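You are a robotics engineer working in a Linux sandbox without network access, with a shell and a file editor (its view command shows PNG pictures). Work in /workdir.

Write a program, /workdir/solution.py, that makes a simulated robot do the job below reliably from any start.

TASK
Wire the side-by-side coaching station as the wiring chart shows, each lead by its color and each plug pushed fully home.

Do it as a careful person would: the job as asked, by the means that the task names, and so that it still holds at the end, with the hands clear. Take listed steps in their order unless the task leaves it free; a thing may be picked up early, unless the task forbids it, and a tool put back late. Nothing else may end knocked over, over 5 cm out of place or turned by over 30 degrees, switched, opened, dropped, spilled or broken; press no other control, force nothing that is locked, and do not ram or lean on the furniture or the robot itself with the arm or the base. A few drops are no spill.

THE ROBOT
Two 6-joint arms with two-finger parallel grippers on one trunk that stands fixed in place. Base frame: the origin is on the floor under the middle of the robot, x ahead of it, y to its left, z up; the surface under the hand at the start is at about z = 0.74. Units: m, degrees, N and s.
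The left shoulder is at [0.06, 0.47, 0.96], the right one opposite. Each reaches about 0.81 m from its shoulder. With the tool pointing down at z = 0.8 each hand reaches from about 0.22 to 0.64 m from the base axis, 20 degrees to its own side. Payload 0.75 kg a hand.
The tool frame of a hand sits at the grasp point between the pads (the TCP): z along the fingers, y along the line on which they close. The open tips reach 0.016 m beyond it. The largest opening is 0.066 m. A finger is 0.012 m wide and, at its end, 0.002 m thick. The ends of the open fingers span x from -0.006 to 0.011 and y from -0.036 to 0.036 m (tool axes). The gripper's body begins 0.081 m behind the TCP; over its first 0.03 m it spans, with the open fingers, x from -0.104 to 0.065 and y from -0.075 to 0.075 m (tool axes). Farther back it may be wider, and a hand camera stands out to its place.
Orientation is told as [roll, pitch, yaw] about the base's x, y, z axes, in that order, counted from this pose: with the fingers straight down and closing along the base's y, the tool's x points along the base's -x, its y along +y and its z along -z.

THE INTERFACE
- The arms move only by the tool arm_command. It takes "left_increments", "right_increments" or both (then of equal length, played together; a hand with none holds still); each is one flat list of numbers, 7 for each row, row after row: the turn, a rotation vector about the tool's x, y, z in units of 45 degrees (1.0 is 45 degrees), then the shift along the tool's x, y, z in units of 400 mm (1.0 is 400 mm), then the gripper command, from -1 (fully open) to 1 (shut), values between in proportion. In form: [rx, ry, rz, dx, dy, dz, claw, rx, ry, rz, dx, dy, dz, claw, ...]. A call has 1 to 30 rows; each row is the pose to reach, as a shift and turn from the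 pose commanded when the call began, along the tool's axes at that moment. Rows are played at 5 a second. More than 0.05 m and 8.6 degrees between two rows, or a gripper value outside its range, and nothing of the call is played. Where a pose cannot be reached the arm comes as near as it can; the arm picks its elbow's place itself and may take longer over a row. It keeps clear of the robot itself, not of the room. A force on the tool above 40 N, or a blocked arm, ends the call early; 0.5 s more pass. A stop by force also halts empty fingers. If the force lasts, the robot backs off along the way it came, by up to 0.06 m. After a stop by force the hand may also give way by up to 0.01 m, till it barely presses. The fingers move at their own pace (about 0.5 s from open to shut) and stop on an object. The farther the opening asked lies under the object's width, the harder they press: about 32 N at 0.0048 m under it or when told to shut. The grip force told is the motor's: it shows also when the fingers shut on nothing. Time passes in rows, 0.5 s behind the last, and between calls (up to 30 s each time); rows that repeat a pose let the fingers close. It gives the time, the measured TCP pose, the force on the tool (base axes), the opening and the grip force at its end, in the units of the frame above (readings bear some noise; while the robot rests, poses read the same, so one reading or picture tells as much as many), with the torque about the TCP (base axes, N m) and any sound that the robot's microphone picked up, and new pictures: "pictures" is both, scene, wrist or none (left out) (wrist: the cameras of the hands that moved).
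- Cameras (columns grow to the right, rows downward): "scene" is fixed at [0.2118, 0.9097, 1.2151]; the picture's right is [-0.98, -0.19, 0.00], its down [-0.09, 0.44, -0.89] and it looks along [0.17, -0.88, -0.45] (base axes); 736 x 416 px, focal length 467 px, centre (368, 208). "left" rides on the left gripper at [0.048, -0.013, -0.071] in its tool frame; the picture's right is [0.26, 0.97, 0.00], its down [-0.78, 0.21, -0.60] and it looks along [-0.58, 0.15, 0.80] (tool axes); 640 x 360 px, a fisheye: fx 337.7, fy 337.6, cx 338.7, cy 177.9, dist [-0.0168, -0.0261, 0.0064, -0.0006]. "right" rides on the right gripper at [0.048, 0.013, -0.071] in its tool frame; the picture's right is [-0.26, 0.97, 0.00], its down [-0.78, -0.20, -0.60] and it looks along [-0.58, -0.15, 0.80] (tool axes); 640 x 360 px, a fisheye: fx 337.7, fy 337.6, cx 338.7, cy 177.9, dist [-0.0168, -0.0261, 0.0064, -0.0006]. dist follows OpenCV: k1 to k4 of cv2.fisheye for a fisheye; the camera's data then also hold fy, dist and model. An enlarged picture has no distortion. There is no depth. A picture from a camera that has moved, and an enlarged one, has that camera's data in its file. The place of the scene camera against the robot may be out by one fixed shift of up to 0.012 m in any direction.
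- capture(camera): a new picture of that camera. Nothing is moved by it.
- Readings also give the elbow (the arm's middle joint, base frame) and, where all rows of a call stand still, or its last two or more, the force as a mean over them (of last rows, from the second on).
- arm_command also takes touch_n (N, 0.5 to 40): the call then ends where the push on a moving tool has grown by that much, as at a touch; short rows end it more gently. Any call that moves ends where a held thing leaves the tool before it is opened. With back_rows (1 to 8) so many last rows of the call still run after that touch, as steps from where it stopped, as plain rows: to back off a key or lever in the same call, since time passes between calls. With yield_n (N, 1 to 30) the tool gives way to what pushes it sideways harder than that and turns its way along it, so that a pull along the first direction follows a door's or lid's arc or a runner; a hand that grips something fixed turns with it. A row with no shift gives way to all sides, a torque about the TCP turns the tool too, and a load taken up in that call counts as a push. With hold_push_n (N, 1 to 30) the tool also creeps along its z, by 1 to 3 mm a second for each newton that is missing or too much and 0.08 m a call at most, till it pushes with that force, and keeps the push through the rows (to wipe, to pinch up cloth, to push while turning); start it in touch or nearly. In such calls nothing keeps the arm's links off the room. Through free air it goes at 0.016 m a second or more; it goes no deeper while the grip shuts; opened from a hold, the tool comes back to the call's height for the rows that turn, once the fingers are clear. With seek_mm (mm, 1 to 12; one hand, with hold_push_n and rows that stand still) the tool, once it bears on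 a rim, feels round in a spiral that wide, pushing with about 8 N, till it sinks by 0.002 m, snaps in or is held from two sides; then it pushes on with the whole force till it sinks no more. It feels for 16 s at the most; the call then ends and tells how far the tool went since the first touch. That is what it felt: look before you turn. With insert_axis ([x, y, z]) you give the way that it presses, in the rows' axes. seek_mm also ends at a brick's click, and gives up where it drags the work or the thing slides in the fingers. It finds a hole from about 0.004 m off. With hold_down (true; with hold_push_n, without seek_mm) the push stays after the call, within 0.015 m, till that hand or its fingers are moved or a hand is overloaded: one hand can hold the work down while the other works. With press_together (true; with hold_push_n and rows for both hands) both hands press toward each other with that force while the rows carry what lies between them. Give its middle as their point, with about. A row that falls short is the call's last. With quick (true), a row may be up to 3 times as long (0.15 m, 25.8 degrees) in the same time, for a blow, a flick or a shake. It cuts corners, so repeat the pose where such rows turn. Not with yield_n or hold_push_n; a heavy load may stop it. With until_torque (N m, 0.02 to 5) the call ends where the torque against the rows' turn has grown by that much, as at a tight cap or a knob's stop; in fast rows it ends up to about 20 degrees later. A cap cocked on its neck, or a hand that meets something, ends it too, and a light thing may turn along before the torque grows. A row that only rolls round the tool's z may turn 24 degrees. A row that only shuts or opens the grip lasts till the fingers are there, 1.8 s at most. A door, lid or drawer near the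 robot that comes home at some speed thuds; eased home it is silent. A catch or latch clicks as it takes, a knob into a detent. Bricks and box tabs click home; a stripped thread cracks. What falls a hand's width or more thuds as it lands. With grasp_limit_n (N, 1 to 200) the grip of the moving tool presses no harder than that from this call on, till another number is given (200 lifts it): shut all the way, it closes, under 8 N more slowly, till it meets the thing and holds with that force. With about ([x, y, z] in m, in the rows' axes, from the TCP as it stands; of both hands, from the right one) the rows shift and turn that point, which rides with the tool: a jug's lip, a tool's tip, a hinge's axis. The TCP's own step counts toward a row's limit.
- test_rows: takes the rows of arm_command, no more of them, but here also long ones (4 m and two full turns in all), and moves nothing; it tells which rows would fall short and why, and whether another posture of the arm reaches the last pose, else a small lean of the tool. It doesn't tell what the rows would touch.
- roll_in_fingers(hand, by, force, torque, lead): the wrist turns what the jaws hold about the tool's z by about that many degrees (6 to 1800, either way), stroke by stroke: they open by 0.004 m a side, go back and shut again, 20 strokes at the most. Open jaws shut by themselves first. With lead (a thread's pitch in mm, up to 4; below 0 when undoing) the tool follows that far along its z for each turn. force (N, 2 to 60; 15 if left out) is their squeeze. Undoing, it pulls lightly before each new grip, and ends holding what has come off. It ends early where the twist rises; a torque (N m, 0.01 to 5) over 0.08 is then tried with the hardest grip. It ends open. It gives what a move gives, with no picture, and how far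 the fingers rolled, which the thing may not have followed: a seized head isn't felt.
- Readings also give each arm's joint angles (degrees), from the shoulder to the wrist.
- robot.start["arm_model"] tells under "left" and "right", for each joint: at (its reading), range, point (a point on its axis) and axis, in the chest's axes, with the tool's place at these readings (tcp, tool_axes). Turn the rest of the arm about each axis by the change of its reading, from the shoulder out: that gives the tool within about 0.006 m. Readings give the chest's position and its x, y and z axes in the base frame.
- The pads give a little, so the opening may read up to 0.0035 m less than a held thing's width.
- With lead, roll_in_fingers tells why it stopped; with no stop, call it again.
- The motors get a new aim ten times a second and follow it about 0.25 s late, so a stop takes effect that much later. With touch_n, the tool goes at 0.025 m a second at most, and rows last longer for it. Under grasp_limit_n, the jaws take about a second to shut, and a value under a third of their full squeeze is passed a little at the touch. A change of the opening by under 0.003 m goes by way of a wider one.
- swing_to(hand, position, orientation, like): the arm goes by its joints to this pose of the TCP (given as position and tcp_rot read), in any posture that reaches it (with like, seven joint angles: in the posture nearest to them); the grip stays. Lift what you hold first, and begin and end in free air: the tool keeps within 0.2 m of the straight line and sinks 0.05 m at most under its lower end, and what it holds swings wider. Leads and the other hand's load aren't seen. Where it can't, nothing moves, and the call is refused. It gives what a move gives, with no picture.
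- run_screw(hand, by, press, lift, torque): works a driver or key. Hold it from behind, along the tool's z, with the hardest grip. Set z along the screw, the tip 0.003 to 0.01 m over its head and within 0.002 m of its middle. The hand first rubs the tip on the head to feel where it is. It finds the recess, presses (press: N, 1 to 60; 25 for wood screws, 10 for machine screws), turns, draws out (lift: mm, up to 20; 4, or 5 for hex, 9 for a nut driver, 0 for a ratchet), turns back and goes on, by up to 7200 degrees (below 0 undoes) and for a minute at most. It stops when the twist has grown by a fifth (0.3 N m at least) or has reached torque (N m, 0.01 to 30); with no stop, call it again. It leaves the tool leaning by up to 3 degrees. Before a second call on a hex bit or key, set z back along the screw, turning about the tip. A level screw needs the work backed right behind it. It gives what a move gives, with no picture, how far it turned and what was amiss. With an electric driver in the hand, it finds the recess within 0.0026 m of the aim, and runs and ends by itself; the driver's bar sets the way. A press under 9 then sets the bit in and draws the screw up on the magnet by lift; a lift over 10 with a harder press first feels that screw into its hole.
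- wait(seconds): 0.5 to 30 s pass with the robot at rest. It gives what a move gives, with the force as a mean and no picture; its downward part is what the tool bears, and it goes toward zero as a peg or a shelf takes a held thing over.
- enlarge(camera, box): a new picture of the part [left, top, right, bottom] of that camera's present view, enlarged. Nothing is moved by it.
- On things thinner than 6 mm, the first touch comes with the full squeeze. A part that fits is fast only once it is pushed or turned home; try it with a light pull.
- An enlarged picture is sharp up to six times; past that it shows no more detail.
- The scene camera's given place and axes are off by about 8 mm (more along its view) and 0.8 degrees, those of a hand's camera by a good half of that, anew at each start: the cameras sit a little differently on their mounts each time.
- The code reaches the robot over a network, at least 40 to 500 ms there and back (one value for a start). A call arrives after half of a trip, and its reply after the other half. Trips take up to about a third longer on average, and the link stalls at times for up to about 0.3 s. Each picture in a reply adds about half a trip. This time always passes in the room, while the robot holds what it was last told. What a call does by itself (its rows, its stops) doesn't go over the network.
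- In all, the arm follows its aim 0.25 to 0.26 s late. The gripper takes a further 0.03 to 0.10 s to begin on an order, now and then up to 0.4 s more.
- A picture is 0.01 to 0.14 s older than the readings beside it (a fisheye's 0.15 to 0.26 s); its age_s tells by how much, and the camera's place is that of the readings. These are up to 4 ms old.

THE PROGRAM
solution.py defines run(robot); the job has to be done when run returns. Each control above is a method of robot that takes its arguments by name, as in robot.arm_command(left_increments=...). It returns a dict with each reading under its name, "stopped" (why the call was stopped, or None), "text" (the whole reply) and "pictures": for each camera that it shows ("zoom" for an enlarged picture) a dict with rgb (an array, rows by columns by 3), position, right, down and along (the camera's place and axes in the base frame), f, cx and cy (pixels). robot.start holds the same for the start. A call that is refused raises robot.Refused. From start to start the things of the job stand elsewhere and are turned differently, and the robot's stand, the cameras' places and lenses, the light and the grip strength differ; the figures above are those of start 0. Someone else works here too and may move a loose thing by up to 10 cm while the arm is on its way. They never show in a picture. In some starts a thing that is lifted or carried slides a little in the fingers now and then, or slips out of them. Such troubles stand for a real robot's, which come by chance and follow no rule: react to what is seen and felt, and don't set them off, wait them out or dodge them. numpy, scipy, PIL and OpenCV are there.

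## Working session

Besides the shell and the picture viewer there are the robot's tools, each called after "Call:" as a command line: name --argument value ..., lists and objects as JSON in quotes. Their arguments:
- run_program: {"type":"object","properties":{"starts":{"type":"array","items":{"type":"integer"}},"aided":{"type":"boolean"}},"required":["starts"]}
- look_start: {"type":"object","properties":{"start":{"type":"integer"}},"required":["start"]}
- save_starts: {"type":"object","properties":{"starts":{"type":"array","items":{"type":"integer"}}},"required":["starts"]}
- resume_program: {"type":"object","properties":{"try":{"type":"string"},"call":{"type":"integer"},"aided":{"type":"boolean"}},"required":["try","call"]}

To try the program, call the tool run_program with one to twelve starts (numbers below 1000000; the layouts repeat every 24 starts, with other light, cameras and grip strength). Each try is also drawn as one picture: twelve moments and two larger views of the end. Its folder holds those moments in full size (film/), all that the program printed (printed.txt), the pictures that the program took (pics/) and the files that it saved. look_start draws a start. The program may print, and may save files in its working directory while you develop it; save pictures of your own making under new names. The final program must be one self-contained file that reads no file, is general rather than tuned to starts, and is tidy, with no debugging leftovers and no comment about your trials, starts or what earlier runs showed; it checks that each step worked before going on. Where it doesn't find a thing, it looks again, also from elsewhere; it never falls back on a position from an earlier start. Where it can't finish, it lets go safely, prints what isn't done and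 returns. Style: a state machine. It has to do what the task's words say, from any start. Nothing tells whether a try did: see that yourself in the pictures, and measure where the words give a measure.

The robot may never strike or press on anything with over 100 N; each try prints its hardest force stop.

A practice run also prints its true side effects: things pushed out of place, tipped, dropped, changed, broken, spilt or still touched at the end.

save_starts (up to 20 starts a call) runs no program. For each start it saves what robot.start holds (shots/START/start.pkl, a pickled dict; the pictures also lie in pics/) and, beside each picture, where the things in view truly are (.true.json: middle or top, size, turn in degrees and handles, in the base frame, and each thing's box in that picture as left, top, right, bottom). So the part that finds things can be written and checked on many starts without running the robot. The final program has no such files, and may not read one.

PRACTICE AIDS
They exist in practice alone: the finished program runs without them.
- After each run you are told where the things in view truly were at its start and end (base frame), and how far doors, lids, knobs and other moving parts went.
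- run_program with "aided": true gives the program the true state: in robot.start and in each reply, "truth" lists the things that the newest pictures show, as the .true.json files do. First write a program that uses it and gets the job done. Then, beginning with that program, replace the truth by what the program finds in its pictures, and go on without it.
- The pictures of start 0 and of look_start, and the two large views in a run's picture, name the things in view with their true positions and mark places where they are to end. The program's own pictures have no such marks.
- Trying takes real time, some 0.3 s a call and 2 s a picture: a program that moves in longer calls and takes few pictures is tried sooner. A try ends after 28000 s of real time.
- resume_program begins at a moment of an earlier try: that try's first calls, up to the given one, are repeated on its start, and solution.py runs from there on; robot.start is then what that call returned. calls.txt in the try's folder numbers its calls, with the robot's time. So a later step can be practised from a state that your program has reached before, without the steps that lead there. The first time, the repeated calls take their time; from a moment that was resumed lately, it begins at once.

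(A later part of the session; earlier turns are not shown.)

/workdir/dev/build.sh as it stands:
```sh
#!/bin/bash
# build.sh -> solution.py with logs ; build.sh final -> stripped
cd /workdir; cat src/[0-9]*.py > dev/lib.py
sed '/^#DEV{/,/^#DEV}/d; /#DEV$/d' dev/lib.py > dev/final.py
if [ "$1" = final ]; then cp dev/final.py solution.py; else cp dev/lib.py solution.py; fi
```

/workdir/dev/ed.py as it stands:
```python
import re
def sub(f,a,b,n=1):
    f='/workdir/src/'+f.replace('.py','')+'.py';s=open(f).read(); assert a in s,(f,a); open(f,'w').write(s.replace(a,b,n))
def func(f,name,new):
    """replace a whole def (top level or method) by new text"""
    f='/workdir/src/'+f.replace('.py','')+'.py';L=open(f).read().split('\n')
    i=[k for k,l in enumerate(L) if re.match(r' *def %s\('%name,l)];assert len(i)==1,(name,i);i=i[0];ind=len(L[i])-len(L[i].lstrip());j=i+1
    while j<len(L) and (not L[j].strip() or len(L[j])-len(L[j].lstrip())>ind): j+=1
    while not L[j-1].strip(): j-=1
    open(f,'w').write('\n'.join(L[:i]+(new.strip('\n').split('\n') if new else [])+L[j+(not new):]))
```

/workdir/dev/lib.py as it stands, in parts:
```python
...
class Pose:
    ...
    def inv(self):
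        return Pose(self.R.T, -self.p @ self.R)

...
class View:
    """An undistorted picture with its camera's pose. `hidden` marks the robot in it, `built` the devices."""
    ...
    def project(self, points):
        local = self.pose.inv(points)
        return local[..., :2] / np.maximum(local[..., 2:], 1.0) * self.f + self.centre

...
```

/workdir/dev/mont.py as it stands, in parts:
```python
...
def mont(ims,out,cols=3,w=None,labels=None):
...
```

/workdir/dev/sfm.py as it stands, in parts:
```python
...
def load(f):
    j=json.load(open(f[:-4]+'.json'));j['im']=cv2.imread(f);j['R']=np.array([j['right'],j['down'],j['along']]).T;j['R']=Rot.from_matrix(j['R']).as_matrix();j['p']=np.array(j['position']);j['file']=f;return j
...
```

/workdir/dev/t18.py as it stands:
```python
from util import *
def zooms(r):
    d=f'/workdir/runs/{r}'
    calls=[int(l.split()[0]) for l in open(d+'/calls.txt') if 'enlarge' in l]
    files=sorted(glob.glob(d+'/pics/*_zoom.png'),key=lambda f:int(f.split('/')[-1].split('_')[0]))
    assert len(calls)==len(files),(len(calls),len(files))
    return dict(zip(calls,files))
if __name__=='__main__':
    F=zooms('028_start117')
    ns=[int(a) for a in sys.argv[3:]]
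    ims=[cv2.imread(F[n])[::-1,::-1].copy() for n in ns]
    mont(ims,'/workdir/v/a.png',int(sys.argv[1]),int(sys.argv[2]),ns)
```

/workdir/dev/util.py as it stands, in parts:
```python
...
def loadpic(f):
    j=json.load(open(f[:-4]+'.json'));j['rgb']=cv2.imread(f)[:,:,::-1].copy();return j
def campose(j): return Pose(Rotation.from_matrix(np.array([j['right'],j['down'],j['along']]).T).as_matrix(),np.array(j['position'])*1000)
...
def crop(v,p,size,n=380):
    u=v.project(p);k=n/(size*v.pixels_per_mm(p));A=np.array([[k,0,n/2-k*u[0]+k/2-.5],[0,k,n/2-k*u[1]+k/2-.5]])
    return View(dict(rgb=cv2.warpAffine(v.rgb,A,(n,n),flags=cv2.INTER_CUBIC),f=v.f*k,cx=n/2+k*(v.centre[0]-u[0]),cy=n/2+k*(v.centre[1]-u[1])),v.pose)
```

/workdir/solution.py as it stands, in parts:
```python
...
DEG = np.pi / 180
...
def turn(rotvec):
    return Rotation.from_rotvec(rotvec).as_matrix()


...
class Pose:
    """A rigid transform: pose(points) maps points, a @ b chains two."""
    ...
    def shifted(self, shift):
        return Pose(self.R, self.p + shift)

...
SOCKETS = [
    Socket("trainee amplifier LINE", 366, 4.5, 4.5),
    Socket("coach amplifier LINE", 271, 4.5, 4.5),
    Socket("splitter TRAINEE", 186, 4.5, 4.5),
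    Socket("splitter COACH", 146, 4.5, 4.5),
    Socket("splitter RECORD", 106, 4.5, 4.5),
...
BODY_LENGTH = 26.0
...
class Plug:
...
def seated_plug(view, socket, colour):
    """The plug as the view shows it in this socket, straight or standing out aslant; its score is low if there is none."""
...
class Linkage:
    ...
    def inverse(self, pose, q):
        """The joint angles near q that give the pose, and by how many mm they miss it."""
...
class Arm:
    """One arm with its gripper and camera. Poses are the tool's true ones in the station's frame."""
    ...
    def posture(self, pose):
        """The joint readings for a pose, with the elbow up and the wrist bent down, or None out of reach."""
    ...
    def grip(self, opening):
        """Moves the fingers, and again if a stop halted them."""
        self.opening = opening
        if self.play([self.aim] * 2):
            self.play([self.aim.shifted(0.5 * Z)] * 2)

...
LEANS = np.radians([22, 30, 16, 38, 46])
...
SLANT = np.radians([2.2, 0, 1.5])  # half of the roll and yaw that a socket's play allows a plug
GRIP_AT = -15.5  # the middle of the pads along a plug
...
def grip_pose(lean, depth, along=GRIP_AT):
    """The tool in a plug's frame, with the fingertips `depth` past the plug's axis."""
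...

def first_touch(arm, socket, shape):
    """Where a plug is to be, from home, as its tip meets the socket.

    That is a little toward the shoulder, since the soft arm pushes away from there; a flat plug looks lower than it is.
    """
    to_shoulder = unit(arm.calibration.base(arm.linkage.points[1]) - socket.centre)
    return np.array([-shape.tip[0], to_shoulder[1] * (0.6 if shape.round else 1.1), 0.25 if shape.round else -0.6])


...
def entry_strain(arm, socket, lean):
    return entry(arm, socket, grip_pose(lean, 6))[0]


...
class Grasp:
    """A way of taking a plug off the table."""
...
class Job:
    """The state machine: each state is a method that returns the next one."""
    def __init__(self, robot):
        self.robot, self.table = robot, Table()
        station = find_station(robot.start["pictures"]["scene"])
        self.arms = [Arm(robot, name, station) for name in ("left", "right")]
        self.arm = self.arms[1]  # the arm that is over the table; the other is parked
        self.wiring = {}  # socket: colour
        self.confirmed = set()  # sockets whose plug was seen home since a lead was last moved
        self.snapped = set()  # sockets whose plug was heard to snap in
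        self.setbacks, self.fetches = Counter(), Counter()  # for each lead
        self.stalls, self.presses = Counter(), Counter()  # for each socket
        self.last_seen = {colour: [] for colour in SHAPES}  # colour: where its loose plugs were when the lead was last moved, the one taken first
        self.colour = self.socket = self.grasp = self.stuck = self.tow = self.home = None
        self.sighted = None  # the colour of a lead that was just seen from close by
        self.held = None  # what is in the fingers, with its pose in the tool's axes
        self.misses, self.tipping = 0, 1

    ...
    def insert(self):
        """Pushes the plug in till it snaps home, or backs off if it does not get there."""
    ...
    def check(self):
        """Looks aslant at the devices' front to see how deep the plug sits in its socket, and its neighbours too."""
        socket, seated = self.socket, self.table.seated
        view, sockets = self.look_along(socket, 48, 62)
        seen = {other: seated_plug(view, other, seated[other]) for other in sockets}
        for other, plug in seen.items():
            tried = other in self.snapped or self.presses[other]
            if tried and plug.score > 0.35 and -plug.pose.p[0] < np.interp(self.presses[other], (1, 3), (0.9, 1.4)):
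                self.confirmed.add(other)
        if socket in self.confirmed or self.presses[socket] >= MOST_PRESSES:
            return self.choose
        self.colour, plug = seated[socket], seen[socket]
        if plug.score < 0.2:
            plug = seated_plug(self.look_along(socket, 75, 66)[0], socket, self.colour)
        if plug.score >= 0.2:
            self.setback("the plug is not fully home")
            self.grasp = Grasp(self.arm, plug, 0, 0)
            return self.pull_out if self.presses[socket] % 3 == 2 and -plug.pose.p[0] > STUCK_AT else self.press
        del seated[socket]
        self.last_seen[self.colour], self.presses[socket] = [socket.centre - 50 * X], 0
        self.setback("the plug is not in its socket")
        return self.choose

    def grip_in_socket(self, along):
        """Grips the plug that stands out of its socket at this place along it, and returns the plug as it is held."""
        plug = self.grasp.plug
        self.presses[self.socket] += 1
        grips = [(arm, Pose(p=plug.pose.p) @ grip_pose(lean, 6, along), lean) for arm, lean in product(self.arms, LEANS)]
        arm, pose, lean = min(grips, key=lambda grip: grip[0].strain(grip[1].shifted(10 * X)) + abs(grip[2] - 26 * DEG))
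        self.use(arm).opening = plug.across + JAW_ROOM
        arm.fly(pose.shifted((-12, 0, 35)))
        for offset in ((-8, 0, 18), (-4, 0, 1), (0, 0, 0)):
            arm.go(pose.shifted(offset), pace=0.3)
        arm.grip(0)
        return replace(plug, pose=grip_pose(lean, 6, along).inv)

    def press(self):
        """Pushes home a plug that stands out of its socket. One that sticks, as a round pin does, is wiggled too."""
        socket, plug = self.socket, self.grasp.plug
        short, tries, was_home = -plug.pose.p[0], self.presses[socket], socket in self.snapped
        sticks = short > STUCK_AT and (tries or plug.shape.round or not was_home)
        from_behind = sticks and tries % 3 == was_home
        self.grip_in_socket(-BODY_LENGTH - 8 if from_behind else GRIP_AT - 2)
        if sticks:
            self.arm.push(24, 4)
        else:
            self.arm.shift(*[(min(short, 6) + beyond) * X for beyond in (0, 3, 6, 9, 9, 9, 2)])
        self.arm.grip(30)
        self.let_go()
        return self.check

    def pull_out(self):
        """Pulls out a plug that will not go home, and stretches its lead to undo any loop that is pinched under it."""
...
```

View /workdir/v/a.png

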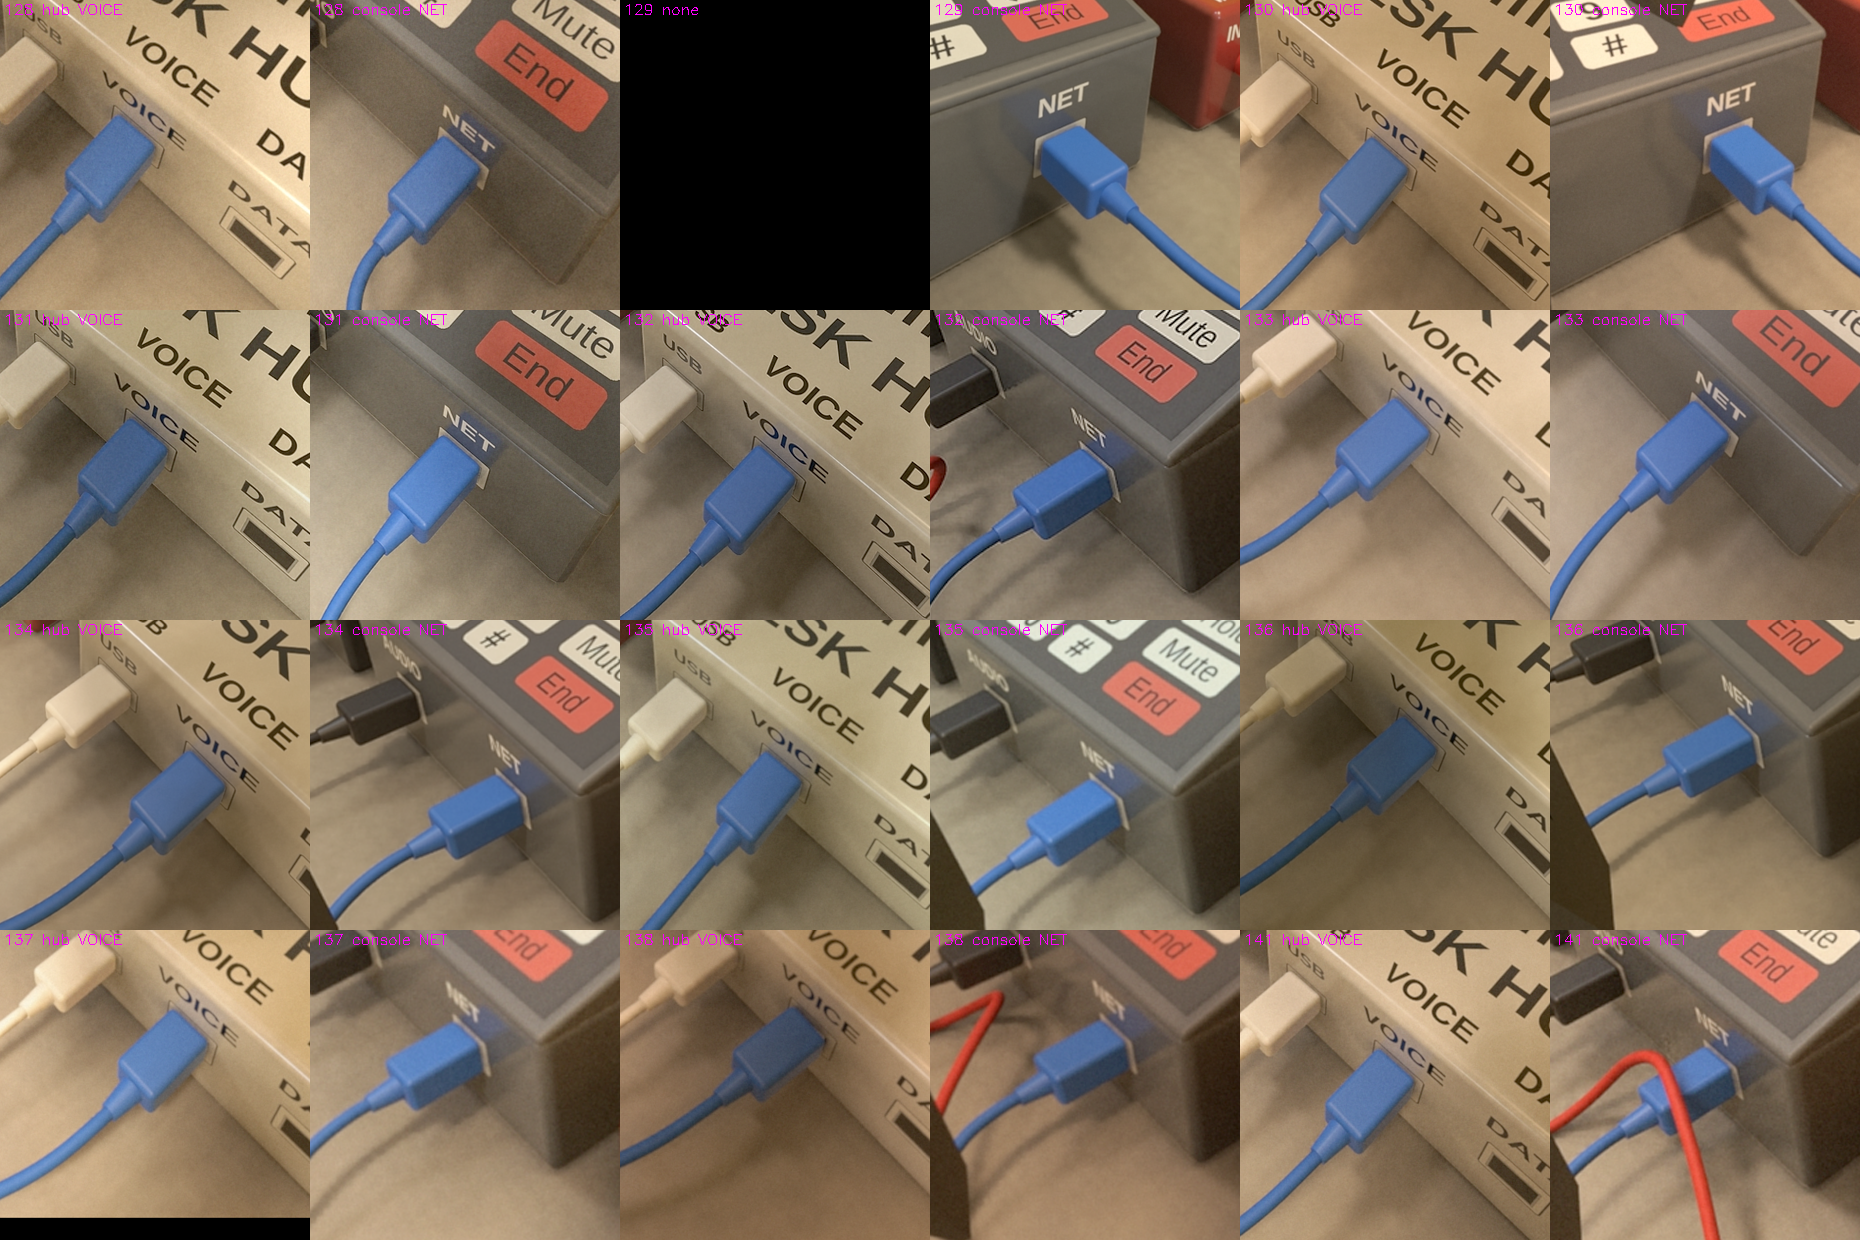

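```bash
cd /workdir/dev; cat > e11.py <<'E'
from ed import *
sub('70_plan','''def first_touch(arm, socket, shape):''','''def socket_grip(arms, place, along):
    """The arm, its tool's pose and that pose in the plug's frame, for gripping a plug that sits in a socket.

    At the end of the arm's reach the grip is slanted toward the shoulder or taken farther back.
    """
    grips = []
    for arm, lean, share, back in product(arms, LEANS, (0, 1, 2), (0, 5)):
        tool = grip_pose(lean, 6, along - back)
        pose = Pose(turn(-arm.side * share * SLANT), place) @ tool
        strain = min(arm.strain(pose.shifted(10 * X)), arm.strain(pose) + 3)
        grips.append((strain + abs(lean - 26 * DEG) + share + back / 5, arm, pose, tool))
    return min(grips, key=lambda grip: grip[0])[1:]


def first_touch(arm, socket, shape):''')
sub('80_job','''        grips = [(arm, Pose(p=plug.pose.p) @ grip_pose(lean, 6, along), lean) for arm, lean in product(self.arms, LEANS)]
        arm, pose, lean = min(grips, key=lambda grip: grip[0].strain(grip[1].shifted(10 * X)) + abs(grip[2] - 26 * DEG))
''','''        arm, pose, tool = socket_grip(self.arms, plug.pose.p, along)
''')
sub('80_job','''        return replace(plug, pose=grip_pose(lean, 6, along).inv)''','''        return replace(plug, pose=tool.inv)''')
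sub('80_job','''        self.stalls, self.presses = Counter(), Counter()  # for each socket
''','''        self.stalls = Counter()  # for each socket
        self.presses, self.pressed = Counter(), Counter()  # for each socket: those begun and those carried out
''')
sub('80_job','''            tried = other in self.snapped or self.presses[other]
            if tried and plug.score > 0.35 and -plug.pose.p[0] < np.interp(self.presses[other], (1, 3), (0.9, 1.4)):''','''            tried = other in self.snapped or self.pressed[other]
            if tried and plug.score > 0.35 and -plug.pose.p[0] < np.interp(self.pressed[other], (1, 3), (0.9, 1.4)):''')
sub('80_job','''        self.last_seen[self.colour], self.presses[socket] = [socket.centre - 50 * X], 0
''','''        self.last_seen[self.colour], self.presses[socket], self.pressed[socket] = [socket.centre - 50 * X], 0, 0
''')
sub('80_job','''        self.arm.grip(30)
''','''        self.pressed[socket] += 1
        self.arm.grip(30)
''')
E
python e11.py; ./build.sh final; python lint.py; diff final_v10.py ../solution.py | grep -c '^[<>]'
cat > t25.py <<'E'
from util import *
lib.note=lambda *a:0
class R: pass
for s,(x,y),ks in ((17,(582,39),(6,7)),(17,(592,32),(6,)),(17,(600,25),(6,)),(4,(582,89),(7,)),(4,(592,94),(7,)),(21,(432,39),(0,3,11)),(0,(482,-11),(0,6,9))):
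    r=R();r.start=pickle.load(open(f'/workdir/shots/{s}/start.pkl','rb'));lib.find_station=lambda p:Pose(p=(x,y,740));J=Job(r)
    for k in ks:
      so=SOCKETS[k]
      for along in (GRIP_AT-2,-BODY_LENGTH-8):
        t0=time.time();a,p,tool=socket_grip(J.arms,so.centre-1.2*X,along);dt=time.time()-t0
        print(s,x,y,so.name,along,a.name,'lean',round(np.arcsin(tool.R[0,2])/DEG),'yaw',round((p@tool.inv).heading/DEG,1),'x',round(tool.p[0]),'strain',round(a.strain(p),2),all(a.posture(p.shifted(o)) is not None for o in ((-12,0,35),(-8,0,18),(-4,0,1),(0,0,0))),'entry',round(min(entry_strain(b,so,l) for b in J.arms for l in LEANS),2),round(dt,1))
E
timeout 100 python t25.py
```

```text
undefined colour top
undefined sides top
undefined y top
unused []
2159 lines; over 120: 54 max 146
29
17 582 39 console AUDIO -17.5 left lean 46 yaw 0.0 x -24 strain 0.71 True entry 0.88 0.8
17 582 39 console AUDIO -34.0 left lean 46 yaw 0.0 x -41 strain 0.28 True entry 0.88 0.7
17 582 39 console NET -17.5 right lean 38 yaw 0.0 x -22 strain 0.06 True entry 0.08 0.6
17 582 39 console NET -34.0 right lean 30 yaw 0.0 x -37 strain 0.07 True entry 0.08 0.4
17 592 32 console AUDIO -17.5 left lean 46 yaw -3.0 x -24 strain 0.49 True entry 1.53 0.7
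17 592 32 console AUDIO -34.0 left lean 46 yaw 0.0 x -41 strain 0.83 True entry 1.53 0.6
17 600 25 console AUDIO -17.5 left lean 46 yaw -3.0 x -24 strain 1.3 True entry inf 0.8
17 600 25 console AUDIO -34.0 left lean 46 yaw -3.0 x -41 strain 0.47 True entry inf 0.7
4 582 89 console NET -17.5 right lean 46 yaw 1.5 x -24 strain 0.72 True entry 1.3 0.7
4 582 89 console NET -34.0 right lean 46 yaw 0.0 x -41 strain 0.61 True entry 1.3 0.6
4 592 94 console NET -17.5 left lean 46 yaw -3.0 x -24 strain 0.89 True entry 2.06 0.8
4 592 94 console NET -34.0 left lean 46 yaw -1.5 x -41 strain 0.68 True entry 2.06 0.7
21 432 39 trainee amplifier LINE -17.5 left lean 16 yaw 0.0 x -17 strain 0.57 True entry 0.76 0.7
21 432 39 trainee amplifier LINE -34.0 left lean 16 yaw 0.0 x -34 strain 0.69 True entry 0.76 0.7
21 432 39 splitter COACH -17.5 left lean 22 yaw 0.0 x -19 strain 0.02 True entry 0.0 0.6
21 432 39 splitter COACH -34.0 left lean 22 yaw 0.0 x -35 strain 0.03 True entry 0.0 0.7
21 432 39 hub VOICE -17.5 right lean 16 yaw 0.0 x -17 strain 0.2 True entry 0.29 0.7
21 432 39 hub VOICE -34.0 right lean 16 yaw 0.0 x -34 strain 0.26 True entry 0.29 0.7
0 482 -11 trainee amplifier LINE -17.5 left lean 16 yaw 0.0 x -17 strain 0.16 True entry 0.28 0.7
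0 482 -11 trainee amplifier LINE -34.0 left lean 16 yaw 0.0 x -34 strain 0.23 True entry 0.28 0.7
0 482 -11 console AUDIO -17.5 right lean 22 yaw 0.0 x -19 strain 0.0 True entry 0.0 0.4
0 482 -11 console AUDIO -34.0 right lean 22 yaw 0.0 x -35 strain 0.0 True entry 0.0 0.2
0 482 -11 recorder USB -17.5 right lean 22 yaw 0.0 x -19 strain 0.08 True entry 0.01 0.6
0 482 -11 recorder USB -34.0 right lean 22 yaw 0.0 x -35 strain 0.11 True entry 0.01 0.7
```

```bash
cd /workdir/dev; cp -r ../src src_v11; cp ../solution.py final_v11.py; cat > t26.py <<'E'
import sys,pickle;sys.dont_write_bytecode=True;sys.path.insert(0,'/workdir')
import solution as S, numpy as np
class R: pass
r=R();r.start=pickle.load(open('/workdir/shots/17/start.pkl','rb'));S.find_station=lambda p:S.Pose(p=(590,34,740));J=S.Job(r)
def play(self,aims,**o):
    self.aim=self.reading=aims[-1]
    for a in aims: self.q=self.linkage.inverse(a,self.q)[0]
    self.reply={'text':''}
S.Arm.play=play
so=S.SOCKETS[6];J.wiring={so:'black'};J.table.seated={so:'black'};J.snapped={so};J.socket=so
J.look_along=lambda *a:(None,[so])
for out in (1.2,1.2,1.2,1.2):
    S.seated_plug=lambda v,s,c:S.Plug(c,S.Pose(p=s.centre-out*S.X),0.6)
    nxt=J.check();print(nxt.__name__,J.presses[so],J.pressed[so],so in J.confirmed)
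    if nxt.__name__=='press': nxt()
J.grasp=S.Grasp(J.arm,S.seated_plug(0,so,'black'),0,0);print(J.pull_out().__name__)
E
timeout 100 python t26.py; grep -cE "#DEV|note\(|mark\(|truth|open\(|pickle" ../solution.py; md5sum ../solution.py
```

```text
black lead: the plug is not fully home
press 0 0 False
black lead: the plug is not fully home
press 1 1 False
black lead: the plug is not fully home
press 2 2 False
choose 3 3 True
carry
0
dbe1a0224bff5a3688528bbb5ec9d31f  ../solution.py
```

Call:
run_program --starts '[140,142,143,144,145,146,147,148,150,161]'

```text
start 140: the program ran to its end; ended at 667 s after 329 calls; force stops 1, the hardest at 40 N; side effects: none; picture: runs/031_start140/film.png
truly, at the start (base frame, m): green lead middle [0.287, 0.212, 0.743]; green plug middle [0.283, 0.347, 0.746], turned -8.0 degrees; green plug middle [0.33, 0.34, 0.746], turned -8.0 degrees; black lead middle [0.266, -0.03, 0.742]; black plug middle [0.312, 0.097, 0.746], turned -30.0 degrees; black plug middle [0.353, 0.072, 0.746], turned -30.0 degrees; white lead middle [0.282, -0.327, 0.742]; white plug middle [0.303, -0.196, 0.745], turned -19.0 degrees; white plug middle [0.348, -0.212, 0.745], turned -19.0 degrees; yellow lead middle [0.458, 0.339, 0.743]; yellow plug middle [0.505, 0.466, 0.746], turned -30.0 degrees; yellow plug middle [0.546, 0.441, 0.746], turned -30.0 degrees; red lead middle [0.422, -0.158, 0.743]; red plug middle [0.453, -0.034, 0.746], turned -11.0 degrees; red plug middle [0.5, -0.043, 0.746], turned -11.0 degrees; blue lead middle [0.424, -0.37, 0.743]
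truly, at the end (base frame, m): green lead middle [0.393, 0.263, 0.753]; green plug middle [0.519, 0.355, 0.768], turned -90.0 degrees; green plug middle [0.519, 0.175, 0.768], turned -90.0 degrees; black lead middle [0.388, 0.006, 0.753]; black plug middle [0.518, 0.055, 0.769], turned -91.0 degrees; black plug middle [0.518, -0.035, 0.768], turned -90.0 degrees; white lead middle [0.435, -0.347, 0.753]; white plug middle [0.516, -0.241, 0.768], turned -90.0 degrees; white plug middle [0.516, -0.315, 0.768], turned -90.0 degrees; yellow lead middle [0.389, 0.199, 0.752]; yellow plug middle [0.519, 0.26, 0.768], turned -90.0 degrees; red lead middle [0.413, -0.046, 0.753]; red plug middle [0.519, 0.095, 0.768], turned -90.0 degrees; red plug middle [0.519, -0.199, 0.768], turned -90.0 degrees; blue lead middle [0.403, -0.232, 0.751]; blue plug middle [0.518, -0.105, 0.768], turned -90.0 degrees
All plugs are home.

start 142: the program ran to its end; ended at 583 s after 328 calls; force stops 0; side effects: none; picture: runs/031_start142/film.png
truly, at the start (base frame, m): green lead middle [0.433, 0.318, 0.743]; green plug middle [0.441, 0.463, 0.746], turned -14.0 degrees; green plug middle [0.48, 0.429, 0.746], turned 0.0 degrees; black lead middle [0.388, -0.132, 0.758]; black plug middle [0.421, -0.043, 0.746], turned 3.0 degrees; black plug middle [0.469, -0.041, 0.746], turned 3.0 degrees; white lead middle [0.331, -0.309, 0.742]; white plug middle [0.309, -0.178, 0.745], turned -1.0 degrees; white plug middle [0.357, -0.179, 0.745], turned -1.0 degrees; yellow lead middle [0.468, 0.217, 0.744]; yellow plug middle [0.436, 0.349, 0.746], turned 2.0 degrees; yellow plug middle [0.487, 0.35, 0.746], turned 2.0 degrees; red lead middle [0.436, -0.03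, 0.743]; red plug middle [0.457, 0.066, 0.746], turned 22.0 degrees; red plug middle [0.502, 0.084, 0.746], turned 22.0 degrees; blue lead middle [0.455, -0.365, 0.743]
truly, at the end (base frame, m): green lead middle [0.393, 0.263, 0.753]; green plug middle [0.519, 0.355, 0.768], turned -90.0 degrees; green plug middle [0.519, 0.175, 0.768], turned -90.0 degrees; black lead middle [0.395, 0.018, 0.761]; black plug middle [0.519, 0.055, 0.768], turned -90.0 degrees; black plug middle [0.518, -0.035, 0.768], turned -90.0 degrees; white lead middle [0.415, -0.323, 0.753]; white plug middle [0.516, -0.241, 0.768], turned -90.0 degrees; white plug middle [0.516, -0.315, 0.768], turned -90.0 degrees; yellow lead middle [0.389, 0.196, 0.752]; yellow plug middle [0.519, 0.26, 0.768], turned -90.0 degrees; yellow plug middle [0.519, 0.135, 0.768], turned -90.0 degrees; red lead middle [0.422, -0.038, 0.755]; red plug middle [0.519, 0.095, 0.768], turned -89.0 degrees; red plug middle [0.519, -0.199, 0.768], turned -90.0 degrees; blue lead middle [0.405, -0.234, 0.754]
All plugs are home.

start 143: the program ran to its end; ended at 1046 s after 462 calls; force stops 0; side effects: none; picture: runs/031_start143/film.png
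truly, at the start (base frame, m): green lead middle [0.29, 0.166, 0.743]; green plug middle [0.302, 0.3, 0.746], turned -15.0 degrees; green plug middle [0.348, 0.288, 0.746], turned -15.0 degrees; black lead middle [0.338, -0.213, 0.751]; black plug middle [0.317, -0.129, 0.746], turned 28.0 degrees; black plug middle [0.36, -0.106, 0.746], turned 28.0 degrees; white lead middle [0.288, -0.414, 0.742]; white plug middle [0.304, -0.283, 0.745], turned -17.0 degrees; white plug middle [0.35, -0.297, 0.745], turned -17.0 degrees; yellow lead middle [0.475, 0.13, 0.743]; yellow plug middle [0.398, 0.238, 0.746], turned 29.0 degrees; yellow plug middle [0.44, 0.261, 0.746], turned 29.0 degrees; red lead middle [0.417, -0.175, 0.743]; red plug middle [0.404, -0.041, 0.746], turned -5.0 degrees; red plug middle [0.452, -0.045, 0.746], turned -5.0 degrees; blue lead middle [0.454, -0.466, 0.743]
truly, at the end (base frame, m): green lead middle [0.448, 0.136, 0.755]; green plug middle [0.519, 0.255, 0.768], turned -90.0 degrees; green plug middle [0.519, 0.075, 0.768], turned -90.0 degrees; black lead middle [0.408, -0.107, 0.752]; black plug middle [0.518, -0.045, 0.768], turned -90.0 degrees; black plug middle [0.518, -0.135, 0.768], turned -89.0 degrees; white lead middle [0.391, -0.401, 0.752]; white plug middle [0.517, -0.341, 0.768], turned -90.0 degrees; white plug middle [0.517, -0.415, 0.768], turned -90.0 degrees; yellow lead middle [0.457, 0.038, 0.75]; yellow plug middle [0.519, 0.16, 0.768], turned -90.0 degrees; yellow plug middle [0.519, 0.035, 0.768], turned -91.0 degrees; red lead middle [0.421, -0.148, 0.753]; red plug middle [0.519, -0.005, 0.768], turned -90.0 degrees; red plug middle [0.519, -0.299, 0.768], turned -90.0 degrees; blue lead middle [0.414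, -0.349, 0.751]
black lead: the plug is not in its socket
black lead: it does not lie as it seemed to
black lead: a plug is out of sight
black lead: it is not where it was seen
black lead: it is not where it was seen
black lead: a plug cannot be gripped where it lies
black lead: it is not where it was seen
black lead: a plug cannot be gripped where it lies
black lead: a plug cannot be gripped where it lies
black lead: it is not where it was seen
black lead: a plug cannot be gripped where it lies
black lead: it does not lie as it seemed to
black lead: it does not lie as it seemed to
black lead: it does not lie as it seemed to
black lead: something else is between the fingers
black lead: it does not lie as it seemed to
All plugs are home.

start 144: the program ran to its end; ended at 799 s after 480 calls; force stops 2, the hardest at 40 N; side effects: none; picture: runs/031_start144/film.png
truly, at the start (base frame, m): green lead middle [0.347, 0.335, 0.745]; green plug middle [0.285, 0.452, 0.746], turned 20.0 degrees; green plug middle [0.33, 0.469, 0.746], turned 20.0 degrees; black lead middle [0.317, -0.029, 0.743]; black plug middle [0.319, 0.103, 0.746], turned -6.0 degrees; black plug middle [0.367, 0.098, 0.746], turned -6.0 degrees; white lead middle [0.388, -0.444, 0.742]; white plug middle [0.37, -0.313, 0.745], turned -3.0 degrees; white plug middle [0.418, -0.315, 0.745], turned -3.0 degrees; yellow lead middle [0.276, 0.208, 0.743]; yellow plug middle [0.273, 0.343, 0.746], turned -9.0 degrees; yellow plug middle [0.32, 0.335, 0.746], turned -9.0 degrees; red lead middle [0.353, -0.101, 0.749]; red plug middle [0.35, -0.021, 0.746], turned 2.0 degrees; red plug middle [0.398, -0.019, 0.746], turned 2.0 degrees; blue lead middle [0.338, -0.366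, 0.746]
truly, at the end (base frame, m): green lead middle [0.394, 0.22, 0.768]; green plug middle [0.469, 0.355, 0.768], turned -89.0 degrees; green plug middle [0.469, 0.175, 0.768], turned -90.0 degrees; black lead middle [0.374, -0.036, 0.756]; black plug middle [0.468, 0.055, 0.769], turned -90.0 degrees; black plug middle [0.468, -0.035, 0.768], turned -90.0 degrees; white lead middle [0.319, -0.306, 0.747]; white plug middle [0.412, -0.217, 0.745], turned -68.0 degrees; white plug middle [0.466, -0.315, 0.768], turned -90.0 degrees; yellow lead middle [0.363, 0.171, 0.758]; yellow plug middle [0.469, 0.26, 0.768], turned -90.0 degrees; yellow plug middle [0.469, 0.135, 0.768], turned -90.0 degrees; red lead middle [0.396, -0.04, 0.758]; red plug middle [0.469, 0.095, 0.768], turned -89.0 degrees; red plug middle [0.469, -0.199, 0.768], turned -91.0 degrees; blue lead middle [0.353, -0.231, 0.756]
white lead: the plug is not held by its sides
white lead: the plug is not held by its sides
white lead: the plug is not held by its sides
yellow lead: it is not where it was seen
white lead: the plug is not held by its sides
white lead: the plug is not held by its sides
white lead: it does not lie as it seemed to
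white lead: the plug is not held by its sides
white lead: the plug is not held by its sides
white lead: the plug is not held by its sides
white lead: it does not lie as it seemed to
white lead: the plug is not held by its sides
white lead: the plug is not held by its sides
white lead: the plug is not held by its sides
white lead: it does not lie as it seemed to
Not done, or not seen done: white lead into recorder USB

start 145: the program ran to its end; ended at 576 s after 325 calls; force stops 0; side effects: none; picture: runs/031_start145/film.png
truly, at the start (base frame, m): green lead middle [0.385, 0.365, 0.743]; green plug middle [0.425, 0.493, 0.746], turned -27.0 degrees; green plug middle [0.467, 0.471, 0.746], turned -27.0 degrees; black lead middle [0.297, -0.13, 0.741]; black plug middle [0.34, -0.003, 0.746], turned -29.0 degrees; black plug middle [0.382, -0.026, 0.746], turned -29.0 degrees; white lead middle [0.325, -0.328, 0.742]; white plug middle [0.355, -0.199, 0.745], turned -24.0 degrees; white plug middle [0.399, -0.218, 0.745], turned -24.0 degrees; yellow lead middle [0.502, 0.234, 0.743]; yellow plug middle [0.478, 0.367, 0.746], turned 0.0 degrees; yellow plug middle [0.526, 0.368, 0.746], turned 0.0 degrees; red lead middle [0.416, -0.039, 0.743]; red plug middle [0.446, 0.093, 0.746], turned -23.0 degrees; red plug middle [0.49, 0.074, 0.746], turned -23.0 degrees; blue lead middle [0.513, -0.352, 0.743]
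truly, at the end (base frame, m): green lead middle [0.443, 0.264, 0.752]; green plug middle [0.569, 0.355, 0.768], turned -90.0 degrees; green plug middle [0.569, 0.175, 0.768], turned -90.0 degrees; black lead middle [0.438, 0.015, 0.753]; black plug middle [0.568, 0.055, 0.768], turned -90.0 degrees; black plug middle [0.568, -0.035, 0.768], turned -90.0 degrees; white lead middle [0.438, -0.286, 0.753]; white plug middle [0.566, -0.241, 0.768], turned -90.0 degrees; white plug middle [0.566, -0.315, 0.768], turned -90.0 degrees; yellow lead middle [0.496, 0.137, 0.75]; yellow plug middle [0.569, 0.26, 0.768], turned -90.0 degrees; yellow plug middle [0.569, 0.135, 0.768], turned -90.0 degrees; red lead middle [0.461, -0.054, 0.753]; red plug middle [0.569, 0.095, 0.768], turned -90.0 degrees; red plug middle [0.569, -0.199, 0.768], turned -90.0 degrees; blue lead middle [0.453, -0.229, 0.753]
black lead: the fingers shut on nothing
All plugs are home.

start 146: the program ran to its end; ended at 641 s after 365 calls; force stops 0; side effects: none; picture: runs/031_start146/film.png
truly, at the start (base frame, m): green lead middle [0.261, 0.278, 0.742]; green plug middle [0.29, 0.41, 0.746], turned -23.0 degrees; green plug middle [0.334, 0.391, 0.746], turned -23.0 degrees; black lead middle [0.358, -0.03, 0.743]; black plug middle [0.311, 0.096, 0.746], turned 10.0 degrees; black plug middle [0.358, 0.104, 0.746], turned 10.0 degrees; white lead middle [0.262, -0.327, 0.742]; white plug middle [0.274, -0.195, 0.745], turned -15.0 degrees; white plug middle [0.32, -0.207, 0.745], turned -15.0 degrees; yellow lead middle [0.269, 0.132, 0.743]; yellow plug middle [0.273, 0.266, 0.746], turned -11.0 degrees; yellow plug middle [0.322, 0.257, 0.746], turned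 -13.0 degrees; red lead middle [0.489, -0.123, 0.743]; red plug middle [0.44, -0.006, 0.746], turned 24.0 degrees; red plug middle [0.483, 0.014, 0.746], turned 24.0 degrees; blue lead middle [0.402, -0.232, 0.743]
truly, at the end (base frame, m): green lead middle [0.398, 0.24, 0.754]; green plug middle [0.519, 0.355, 0.768], turned -89.0 degrees; green plug middle [0.519, 0.175, 0.768], turned -90.0 degrees; black lead middle [0.388, 0.006, 0.752]; black plug middle [0.519, 0.055, 0.768], turned -90.0 degrees; black plug middle [0.518, -0.035, 0.768], turned -90.0 degrees; white lead middle [0.411, -0.325, 0.752]; white plug middle [0.516, -0.241, 0.768], turned -90.0 degrees; white plug middle [0.516, -0.315, 0.768], turned -90.0 degrees; yellow lead middle [0.389, 0.203, 0.754]; yellow plug middle [0.519, 0.26, 0.768], turned -90.0 degrees; yellow plug middle [0.519, 0.135, 0.768], turned -90.0 degrees; red lead middle [0.449, -0.096, 0.757]; red plug middle [0.519, 0.094, 0.768], turned -89.0 degrees; red plug middle [0.519, -0.199, 0.768], turned -89.0 degrees; blue lead middle [0.424, -0.218, 0.754]
yellow lead: it is not where it was seen
All plugs are home.

start 147: the program ran to its end; ended at 683 s after 379 calls; force stops 0; side effects: none; picture: runs/031_start147/film.png
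truly, at the start (base frame, m): green lead middle [0.349, 0.452, 0.743]; green plug middle [0.39, 0.58, 0.746], turned -28.0 degrees; green plug middle [0.433, 0.558, 0.746], turned -28.0 degrees; black lead middle [0.349, 0.007, 0.744]; black plug middle [0.279, 0.126, 0.746], turned 19.0 degrees; black plug middle [0.327, 0.136, 0.746], turned 22.0 degrees; white lead middle [0.277, -0.254, 0.742]; white plug middle [0.31, -0.126, 0.745], turned -25.0 degrees; white plug middle [0.353, -0.146, 0.745], turned -25.0 degrees; yellow lead middle [0.505, 0.433, 0.743]; yellow plug middle [0.51, 0.535, 0.746], turned 26.0 degrees; red lead middle [0.38, -0.038, 0.748]; red plug middle [0.397, 0.094, 0.746], turned -10.0 degrees; red plug middle [0.437, 0.085, 0.746], turned -17.0 degrees; blue lead middle [0.396, -0.217, 0.743]; blue plug middle [0.438, -0.09, 0.746], turned -29.0 degrees
truly, at the end (base frame, m): green lead middle [0.393, 0.362, 0.752]; green plug middle [0.519, 0.455, 0.768], turned -90.0 degrees; green plug middle [0.519, 0.275, 0.768], turned -90.0 degrees; black lead middle [0.456, 0.082, 0.781]; black plug middle [0.519, 0.155, 0.768], turned -90.0 degrees; black plug middle [0.519, 0.065, 0.768], turned -90.0 degrees; white lead middle [0.394, -0.206, 0.752]; white plug middle [0.516, -0.141, 0.768], turned -90.0 degrees; white plug middle [0.516, -0.215, 0.768], turned -90.0 degrees; yellow lead middle [0.407, 0.334, 0.75]; yellow plug middle [0.519, 0.36, 0.768], turned -90.0 degrees; yellow plug middle [0.519, 0.235, 0.768], turned -90.0 degrees; red lead middle [0.456, 0.048, 0.777]; red plug middle [0.519, 0.195, 0.768], turned -90.0 degrees; red plug middle [0.519, -0.099, 0.768], turned -91.0 degrees; blue lead middle [0.438, -0.165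, 0.766]
yellow lead: the plug is not fully home
white lead: it is not where it was seen
white lead: it does not lie as it seemed to
white lead: it does not lie as it seemed to
white lead: it does not lie as it seemed to
white lead: it does not lie as it seemed to
white lead: the plug does not go in as it is held
All plugs are home.

start 148: the program ran to its end; ended at 586 s after 318 calls; force stops 0; side effects: none; picture: runs/031_start148/film.png
truly, at the start (base frame, m): green lead middle [0.523, 0.217, 0.743]; green plug middle [0.479, 0.345, 0.746], turned 9.0 degrees; green plug middle [0.526, 0.352, 0.746], turned 9.0 degrees; black lead middle [0.423, -0.032, 0.744]; black plug middle [0.376, 0.102, 0.746], turned 14.0 degrees; black plug middle [0.426, 0.094, 0.746], turned 15.0 degrees; white lead middle [0.34, -0.275, 0.742]; white plug middle [0.341, -0.142, 0.745], turned -6.0 degrees; white plug middle [0.367, -0.15, 0.745], turned -3.0 degrees; yellow lead middle [0.549, 0.409, 0.766]; yellow plug middle [0.475, 0.509, 0.746], turned 34.0 degrees; yellow plug middle [0.515, 0.536, 0.746], turned 34.0 degrees; red lead middle [0.491, -0.069, 0.743]; red plug middle [0.502, 0.055, 0.746], turned -20.0 degrees; red plug middle [0.546, 0.064, 0.746], turned -14.0 degrees; blue lead middle [0.455, -0.222, 0.743]
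truly, at the end (base frame, m): green lead middle [0.443, 0.364, 0.753]; green plug middle [0.569, 0.455, 0.768], turned -89.0 degrees; green plug middle [0.569, 0.275, 0.768], turned -90.0 degrees; black lead middle [0.438, 0.105, 0.753]; black plug middle [0.569, 0.155, 0.768], turned -90.0 degrees; black plug middle [0.569, 0.065, 0.768], turned -90.0 degrees; white lead middle [0.464, -0.229, 0.753]; white plug middle [0.566, -0.141, 0.768], turned -90.0 degrees; white plug middle [0.567, -0.215, 0.768], turned -90.0 degrees; yellow lead middle [0.545, 0.336, 0.761]; yellow plug middle [0.569, 0.36, 0.768], turned 90.0 degrees; yellow plug middle [0.569, 0.235, 0.768], turned -90.0 degrees; red lead middle [0.463, 0.052, 0.753]; red plug middle [0.569, 0.195, 0.768], turned -90.0 degrees; red plug middle [0.569, -0.099, 0.768], turned -91.0 degrees; blue lead middle [0.453, -0.132, 0.75]
black lead: it does not lie as it seemed to
white lead: it does not lie as it seemed to
white lead: a finger came down on something
All plugs are home.

start 150: the program ran to its end; ended at 888 s after 397 calls; force stops 1, the hardest at 40 N; side effects: none; picture: runs/031_start150/film.png
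truly, at the start (base frame, m): green lead middle [0.442, 0.395, 0.743]; green plug middle [0.43, 0.502, 0.746], turned 32.0 degrees; green plug middle [0.471, 0.527, 0.746], turned 32.0 degrees; black lead middle [0.374, -0.109, 0.743]; black plug middle [0.37, -0.01, 0.746], turned 24.0 degrees; black plug middle [0.414, 0.009, 0.746], turned 24.0 degrees; white lead middle [0.352, -0.339, 0.742]; white plug middle [0.342, -0.207, 0.745], turned -6.0 degrees; white plug middle [0.389, -0.212, 0.745], turned -6.0 degrees; yellow lead middle [0.53, 0.249, 0.743]; yellow plug middle [0.458, 0.36, 0.746], turned 28.0 degrees; yellow plug middle [0.5, 0.383, 0.746], turned 28.0 degrees; red lead middle [0.524, -0.051, 0.743]; red plug middle [0.502, 0.082, 0.746], turned -1.0 degrees; red plug middle [0.55, 0.082, 0.746], turned -1.0 degrees; blue lead middle [0.511, -0.276, 0.743]
truly, at the end (base frame, m): green lead middle [0.449, 0.338, 0.754]; green plug middle [0.569, 0.405, 0.768], turned -90.0 degrees; green plug middle [0.569, 0.225, 0.768], turned -90.0 degrees; black lead middle [0.496, 0.123, 0.758]; black plug middle [0.568, 0.105, 0.768], turned -90.0 degrees; black plug middle [0.568, 0.015, 0.768], turned -92.0 degrees; white lead middle [0.438, -0.236, 0.753]; white plug middle [0.567, -0.191, 0.768], turned -90.0 degrees; white plug middle [0.567, -0.265, 0.768], turned -90.0 degrees; yellow lead middle [0.44, 0.254, 0.752]; yellow plug middle [0.569, 0.31, 0.768], turned -90.0 degrees; yellow plug middle [0.569, 0.185, 0.768], turned -90.0 degrees; red lead middle [0.488, -0.002, 0.754]; red plug middle [0.569, -0.149, 0.768], turned -90.0 degrees; red plug middle [0.569, 0.145, 0.768], turned -90.0 degrees; blue lead middle [0.453, -0.182, 0.752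]
red lead: the fingers shut on nothing
black lead: it does not lie as it seemed to
black lead: a finger came down on something
All plugs are home.

start 161: the program ran to its end; ended at 886 s after 402 calls; force stops 1, the hardest at 40 N; side effects: none; picture: runs/031_start161/film.png
truly, at the start (base frame, m): green lead middle [0.438, 0.203, 0.743]; green plug middle [0.346, 0.302, 0.746], turned 33.0 degrees; green plug middle [0.386, 0.328, 0.746], turned 33.0 degrees; black lead middle [0.36, -0.059, 0.758]; black plug middle [0.371, 0.008, 0.746], turned 7.0 degrees; black plug middle [0.419, 0.013, 0.746], turned 7.0 degrees; white lead middle [0.324, -0.256, 0.742]; white plug middle [0.336, -0.124, 0.745], turned -16.0 degrees; white plug middle [0.382, -0.137, 0.745], turned -16.0 degrees; yellow lead middle [0.511, 0.383, 0.743]; yellow plug middle [0.559, 0.504, 0.746], turned -24.0 degrees; yellow plug middle [0.602, 0.484, 0.746], turned -24.0 degrees; red lead middle [0.449, -0.061, 0.743]; red plug middle [0.484, 0.071, 0.746], turned -30.0 degrees; red plug middle [0.526, 0.047, 0.746], turned -30.0 degrees; blue lead middle [0.459, -0.348, 0.743]
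truly, at the end (base frame, m): green lead middle [0.512, 0.296, 0.753]; green plug middle [0.568, 0.405, 0.768], turned -89.0 degrees; green plug middle [0.569, 0.225, 0.768], turned -90.0 degrees; black lead middle [0.513, 0.048, 0.785]; black plug middle [0.568, 0.105, 0.769], turned -91.0 degrees; black plug middle [0.568, 0.014, 0.768], turned -90.0 degrees; white lead middle [0.458, -0.272, 0.754]; white plug middle [0.566, -0.191, 0.768], turned -89.0 degrees; white plug middle [0.566, -0.265, 0.768], turned -90.0 degrees; yellow lead middle [0.456, 0.244, 0.75]; yellow plug middle [0.569, 0.31, 0.768], turned -90.0 degrees; red lead middle [0.503, 0.011, 0.781]; red plug middle [0.569, 0.145, 0.768], turned -90.0 degrees; red plug middle [0.569, -0.149, 0.768], turned -91.0 degrees; blue lead middle [0.453, -0.179, 0.751]; blue plug middle [0.568, -0.055, 0.768], turned -90.0 degrees
black lead: the plug does not go in as it is held
green lead: a finger came down on something
green lead: a finger came down on something
All plugs are home.
```

```bash
cd /workdir/dev; cat > t27.py <<'E'
from t18 import *
r='031_start144';F=zooms(r)
C=[l.split() for l in open(f'/workdir/runs/{r}/calls.txt')]
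T=[int(c[0]) for c in C if c[3]=='test_rows'];ns=[n-1 for n in T][-18:]
mont([cv2.imread(F[n])[::-1,::-1].copy() for n in ns],'/workdir/v/a.png',6,310,[f'{n} {C[n-1][1]}s' for n in ns])
ORG={140:(519,355),142:(519,355),143:(519,255),145:(569,355),146:(519,355),147:(519,455),148:(569,455),150:(569,405),161:(569,405)}
ims=[];N=[]
for s,(x,y) in ORG.items():
    F=zooms(f'031_start{s}');S=Pose(p=(x+13,y-366,740));best={};ks=(11,7)+((3,) if s in (140,161) else ())+((0,) if s==161 else ())
    for n in list(F)[-16:]:
        pic=loadpic(F[n]);v=View(pic,S.inv@campose(pic))
        if not 600<v.f<1100: continue
        for k in ks:
            u=v.project(SOCKETS[k].centre-12*X);h,w=v.rgb.shape[:2]
            if 50<u[0]<w-50 and 50<u[1]<h-50 and v.pose.p[2]>120 and np.linalg.norm(v.pose.p-SOCKETS[k].centre)<260: best[k]=(n,v)
    for k in ks:
        if k in best:
            n,v=best[k];c=crop(v,SOCKETS[k].centre-10*X,85,260);ims.append((255*(c.rgb[::-1,::-1,::-1]/255)**.75).astype('u1'));N.append(f'{s} {SOCKETS[k].name}')
        else: ims.append(np.zeros((260,260,3),'u1'));N.append(f'{s} none')
mont(ims,'/workdir/v/b.png',7,260,N)
E
timeout 60 python t27.py
```

```text
(no output)
```

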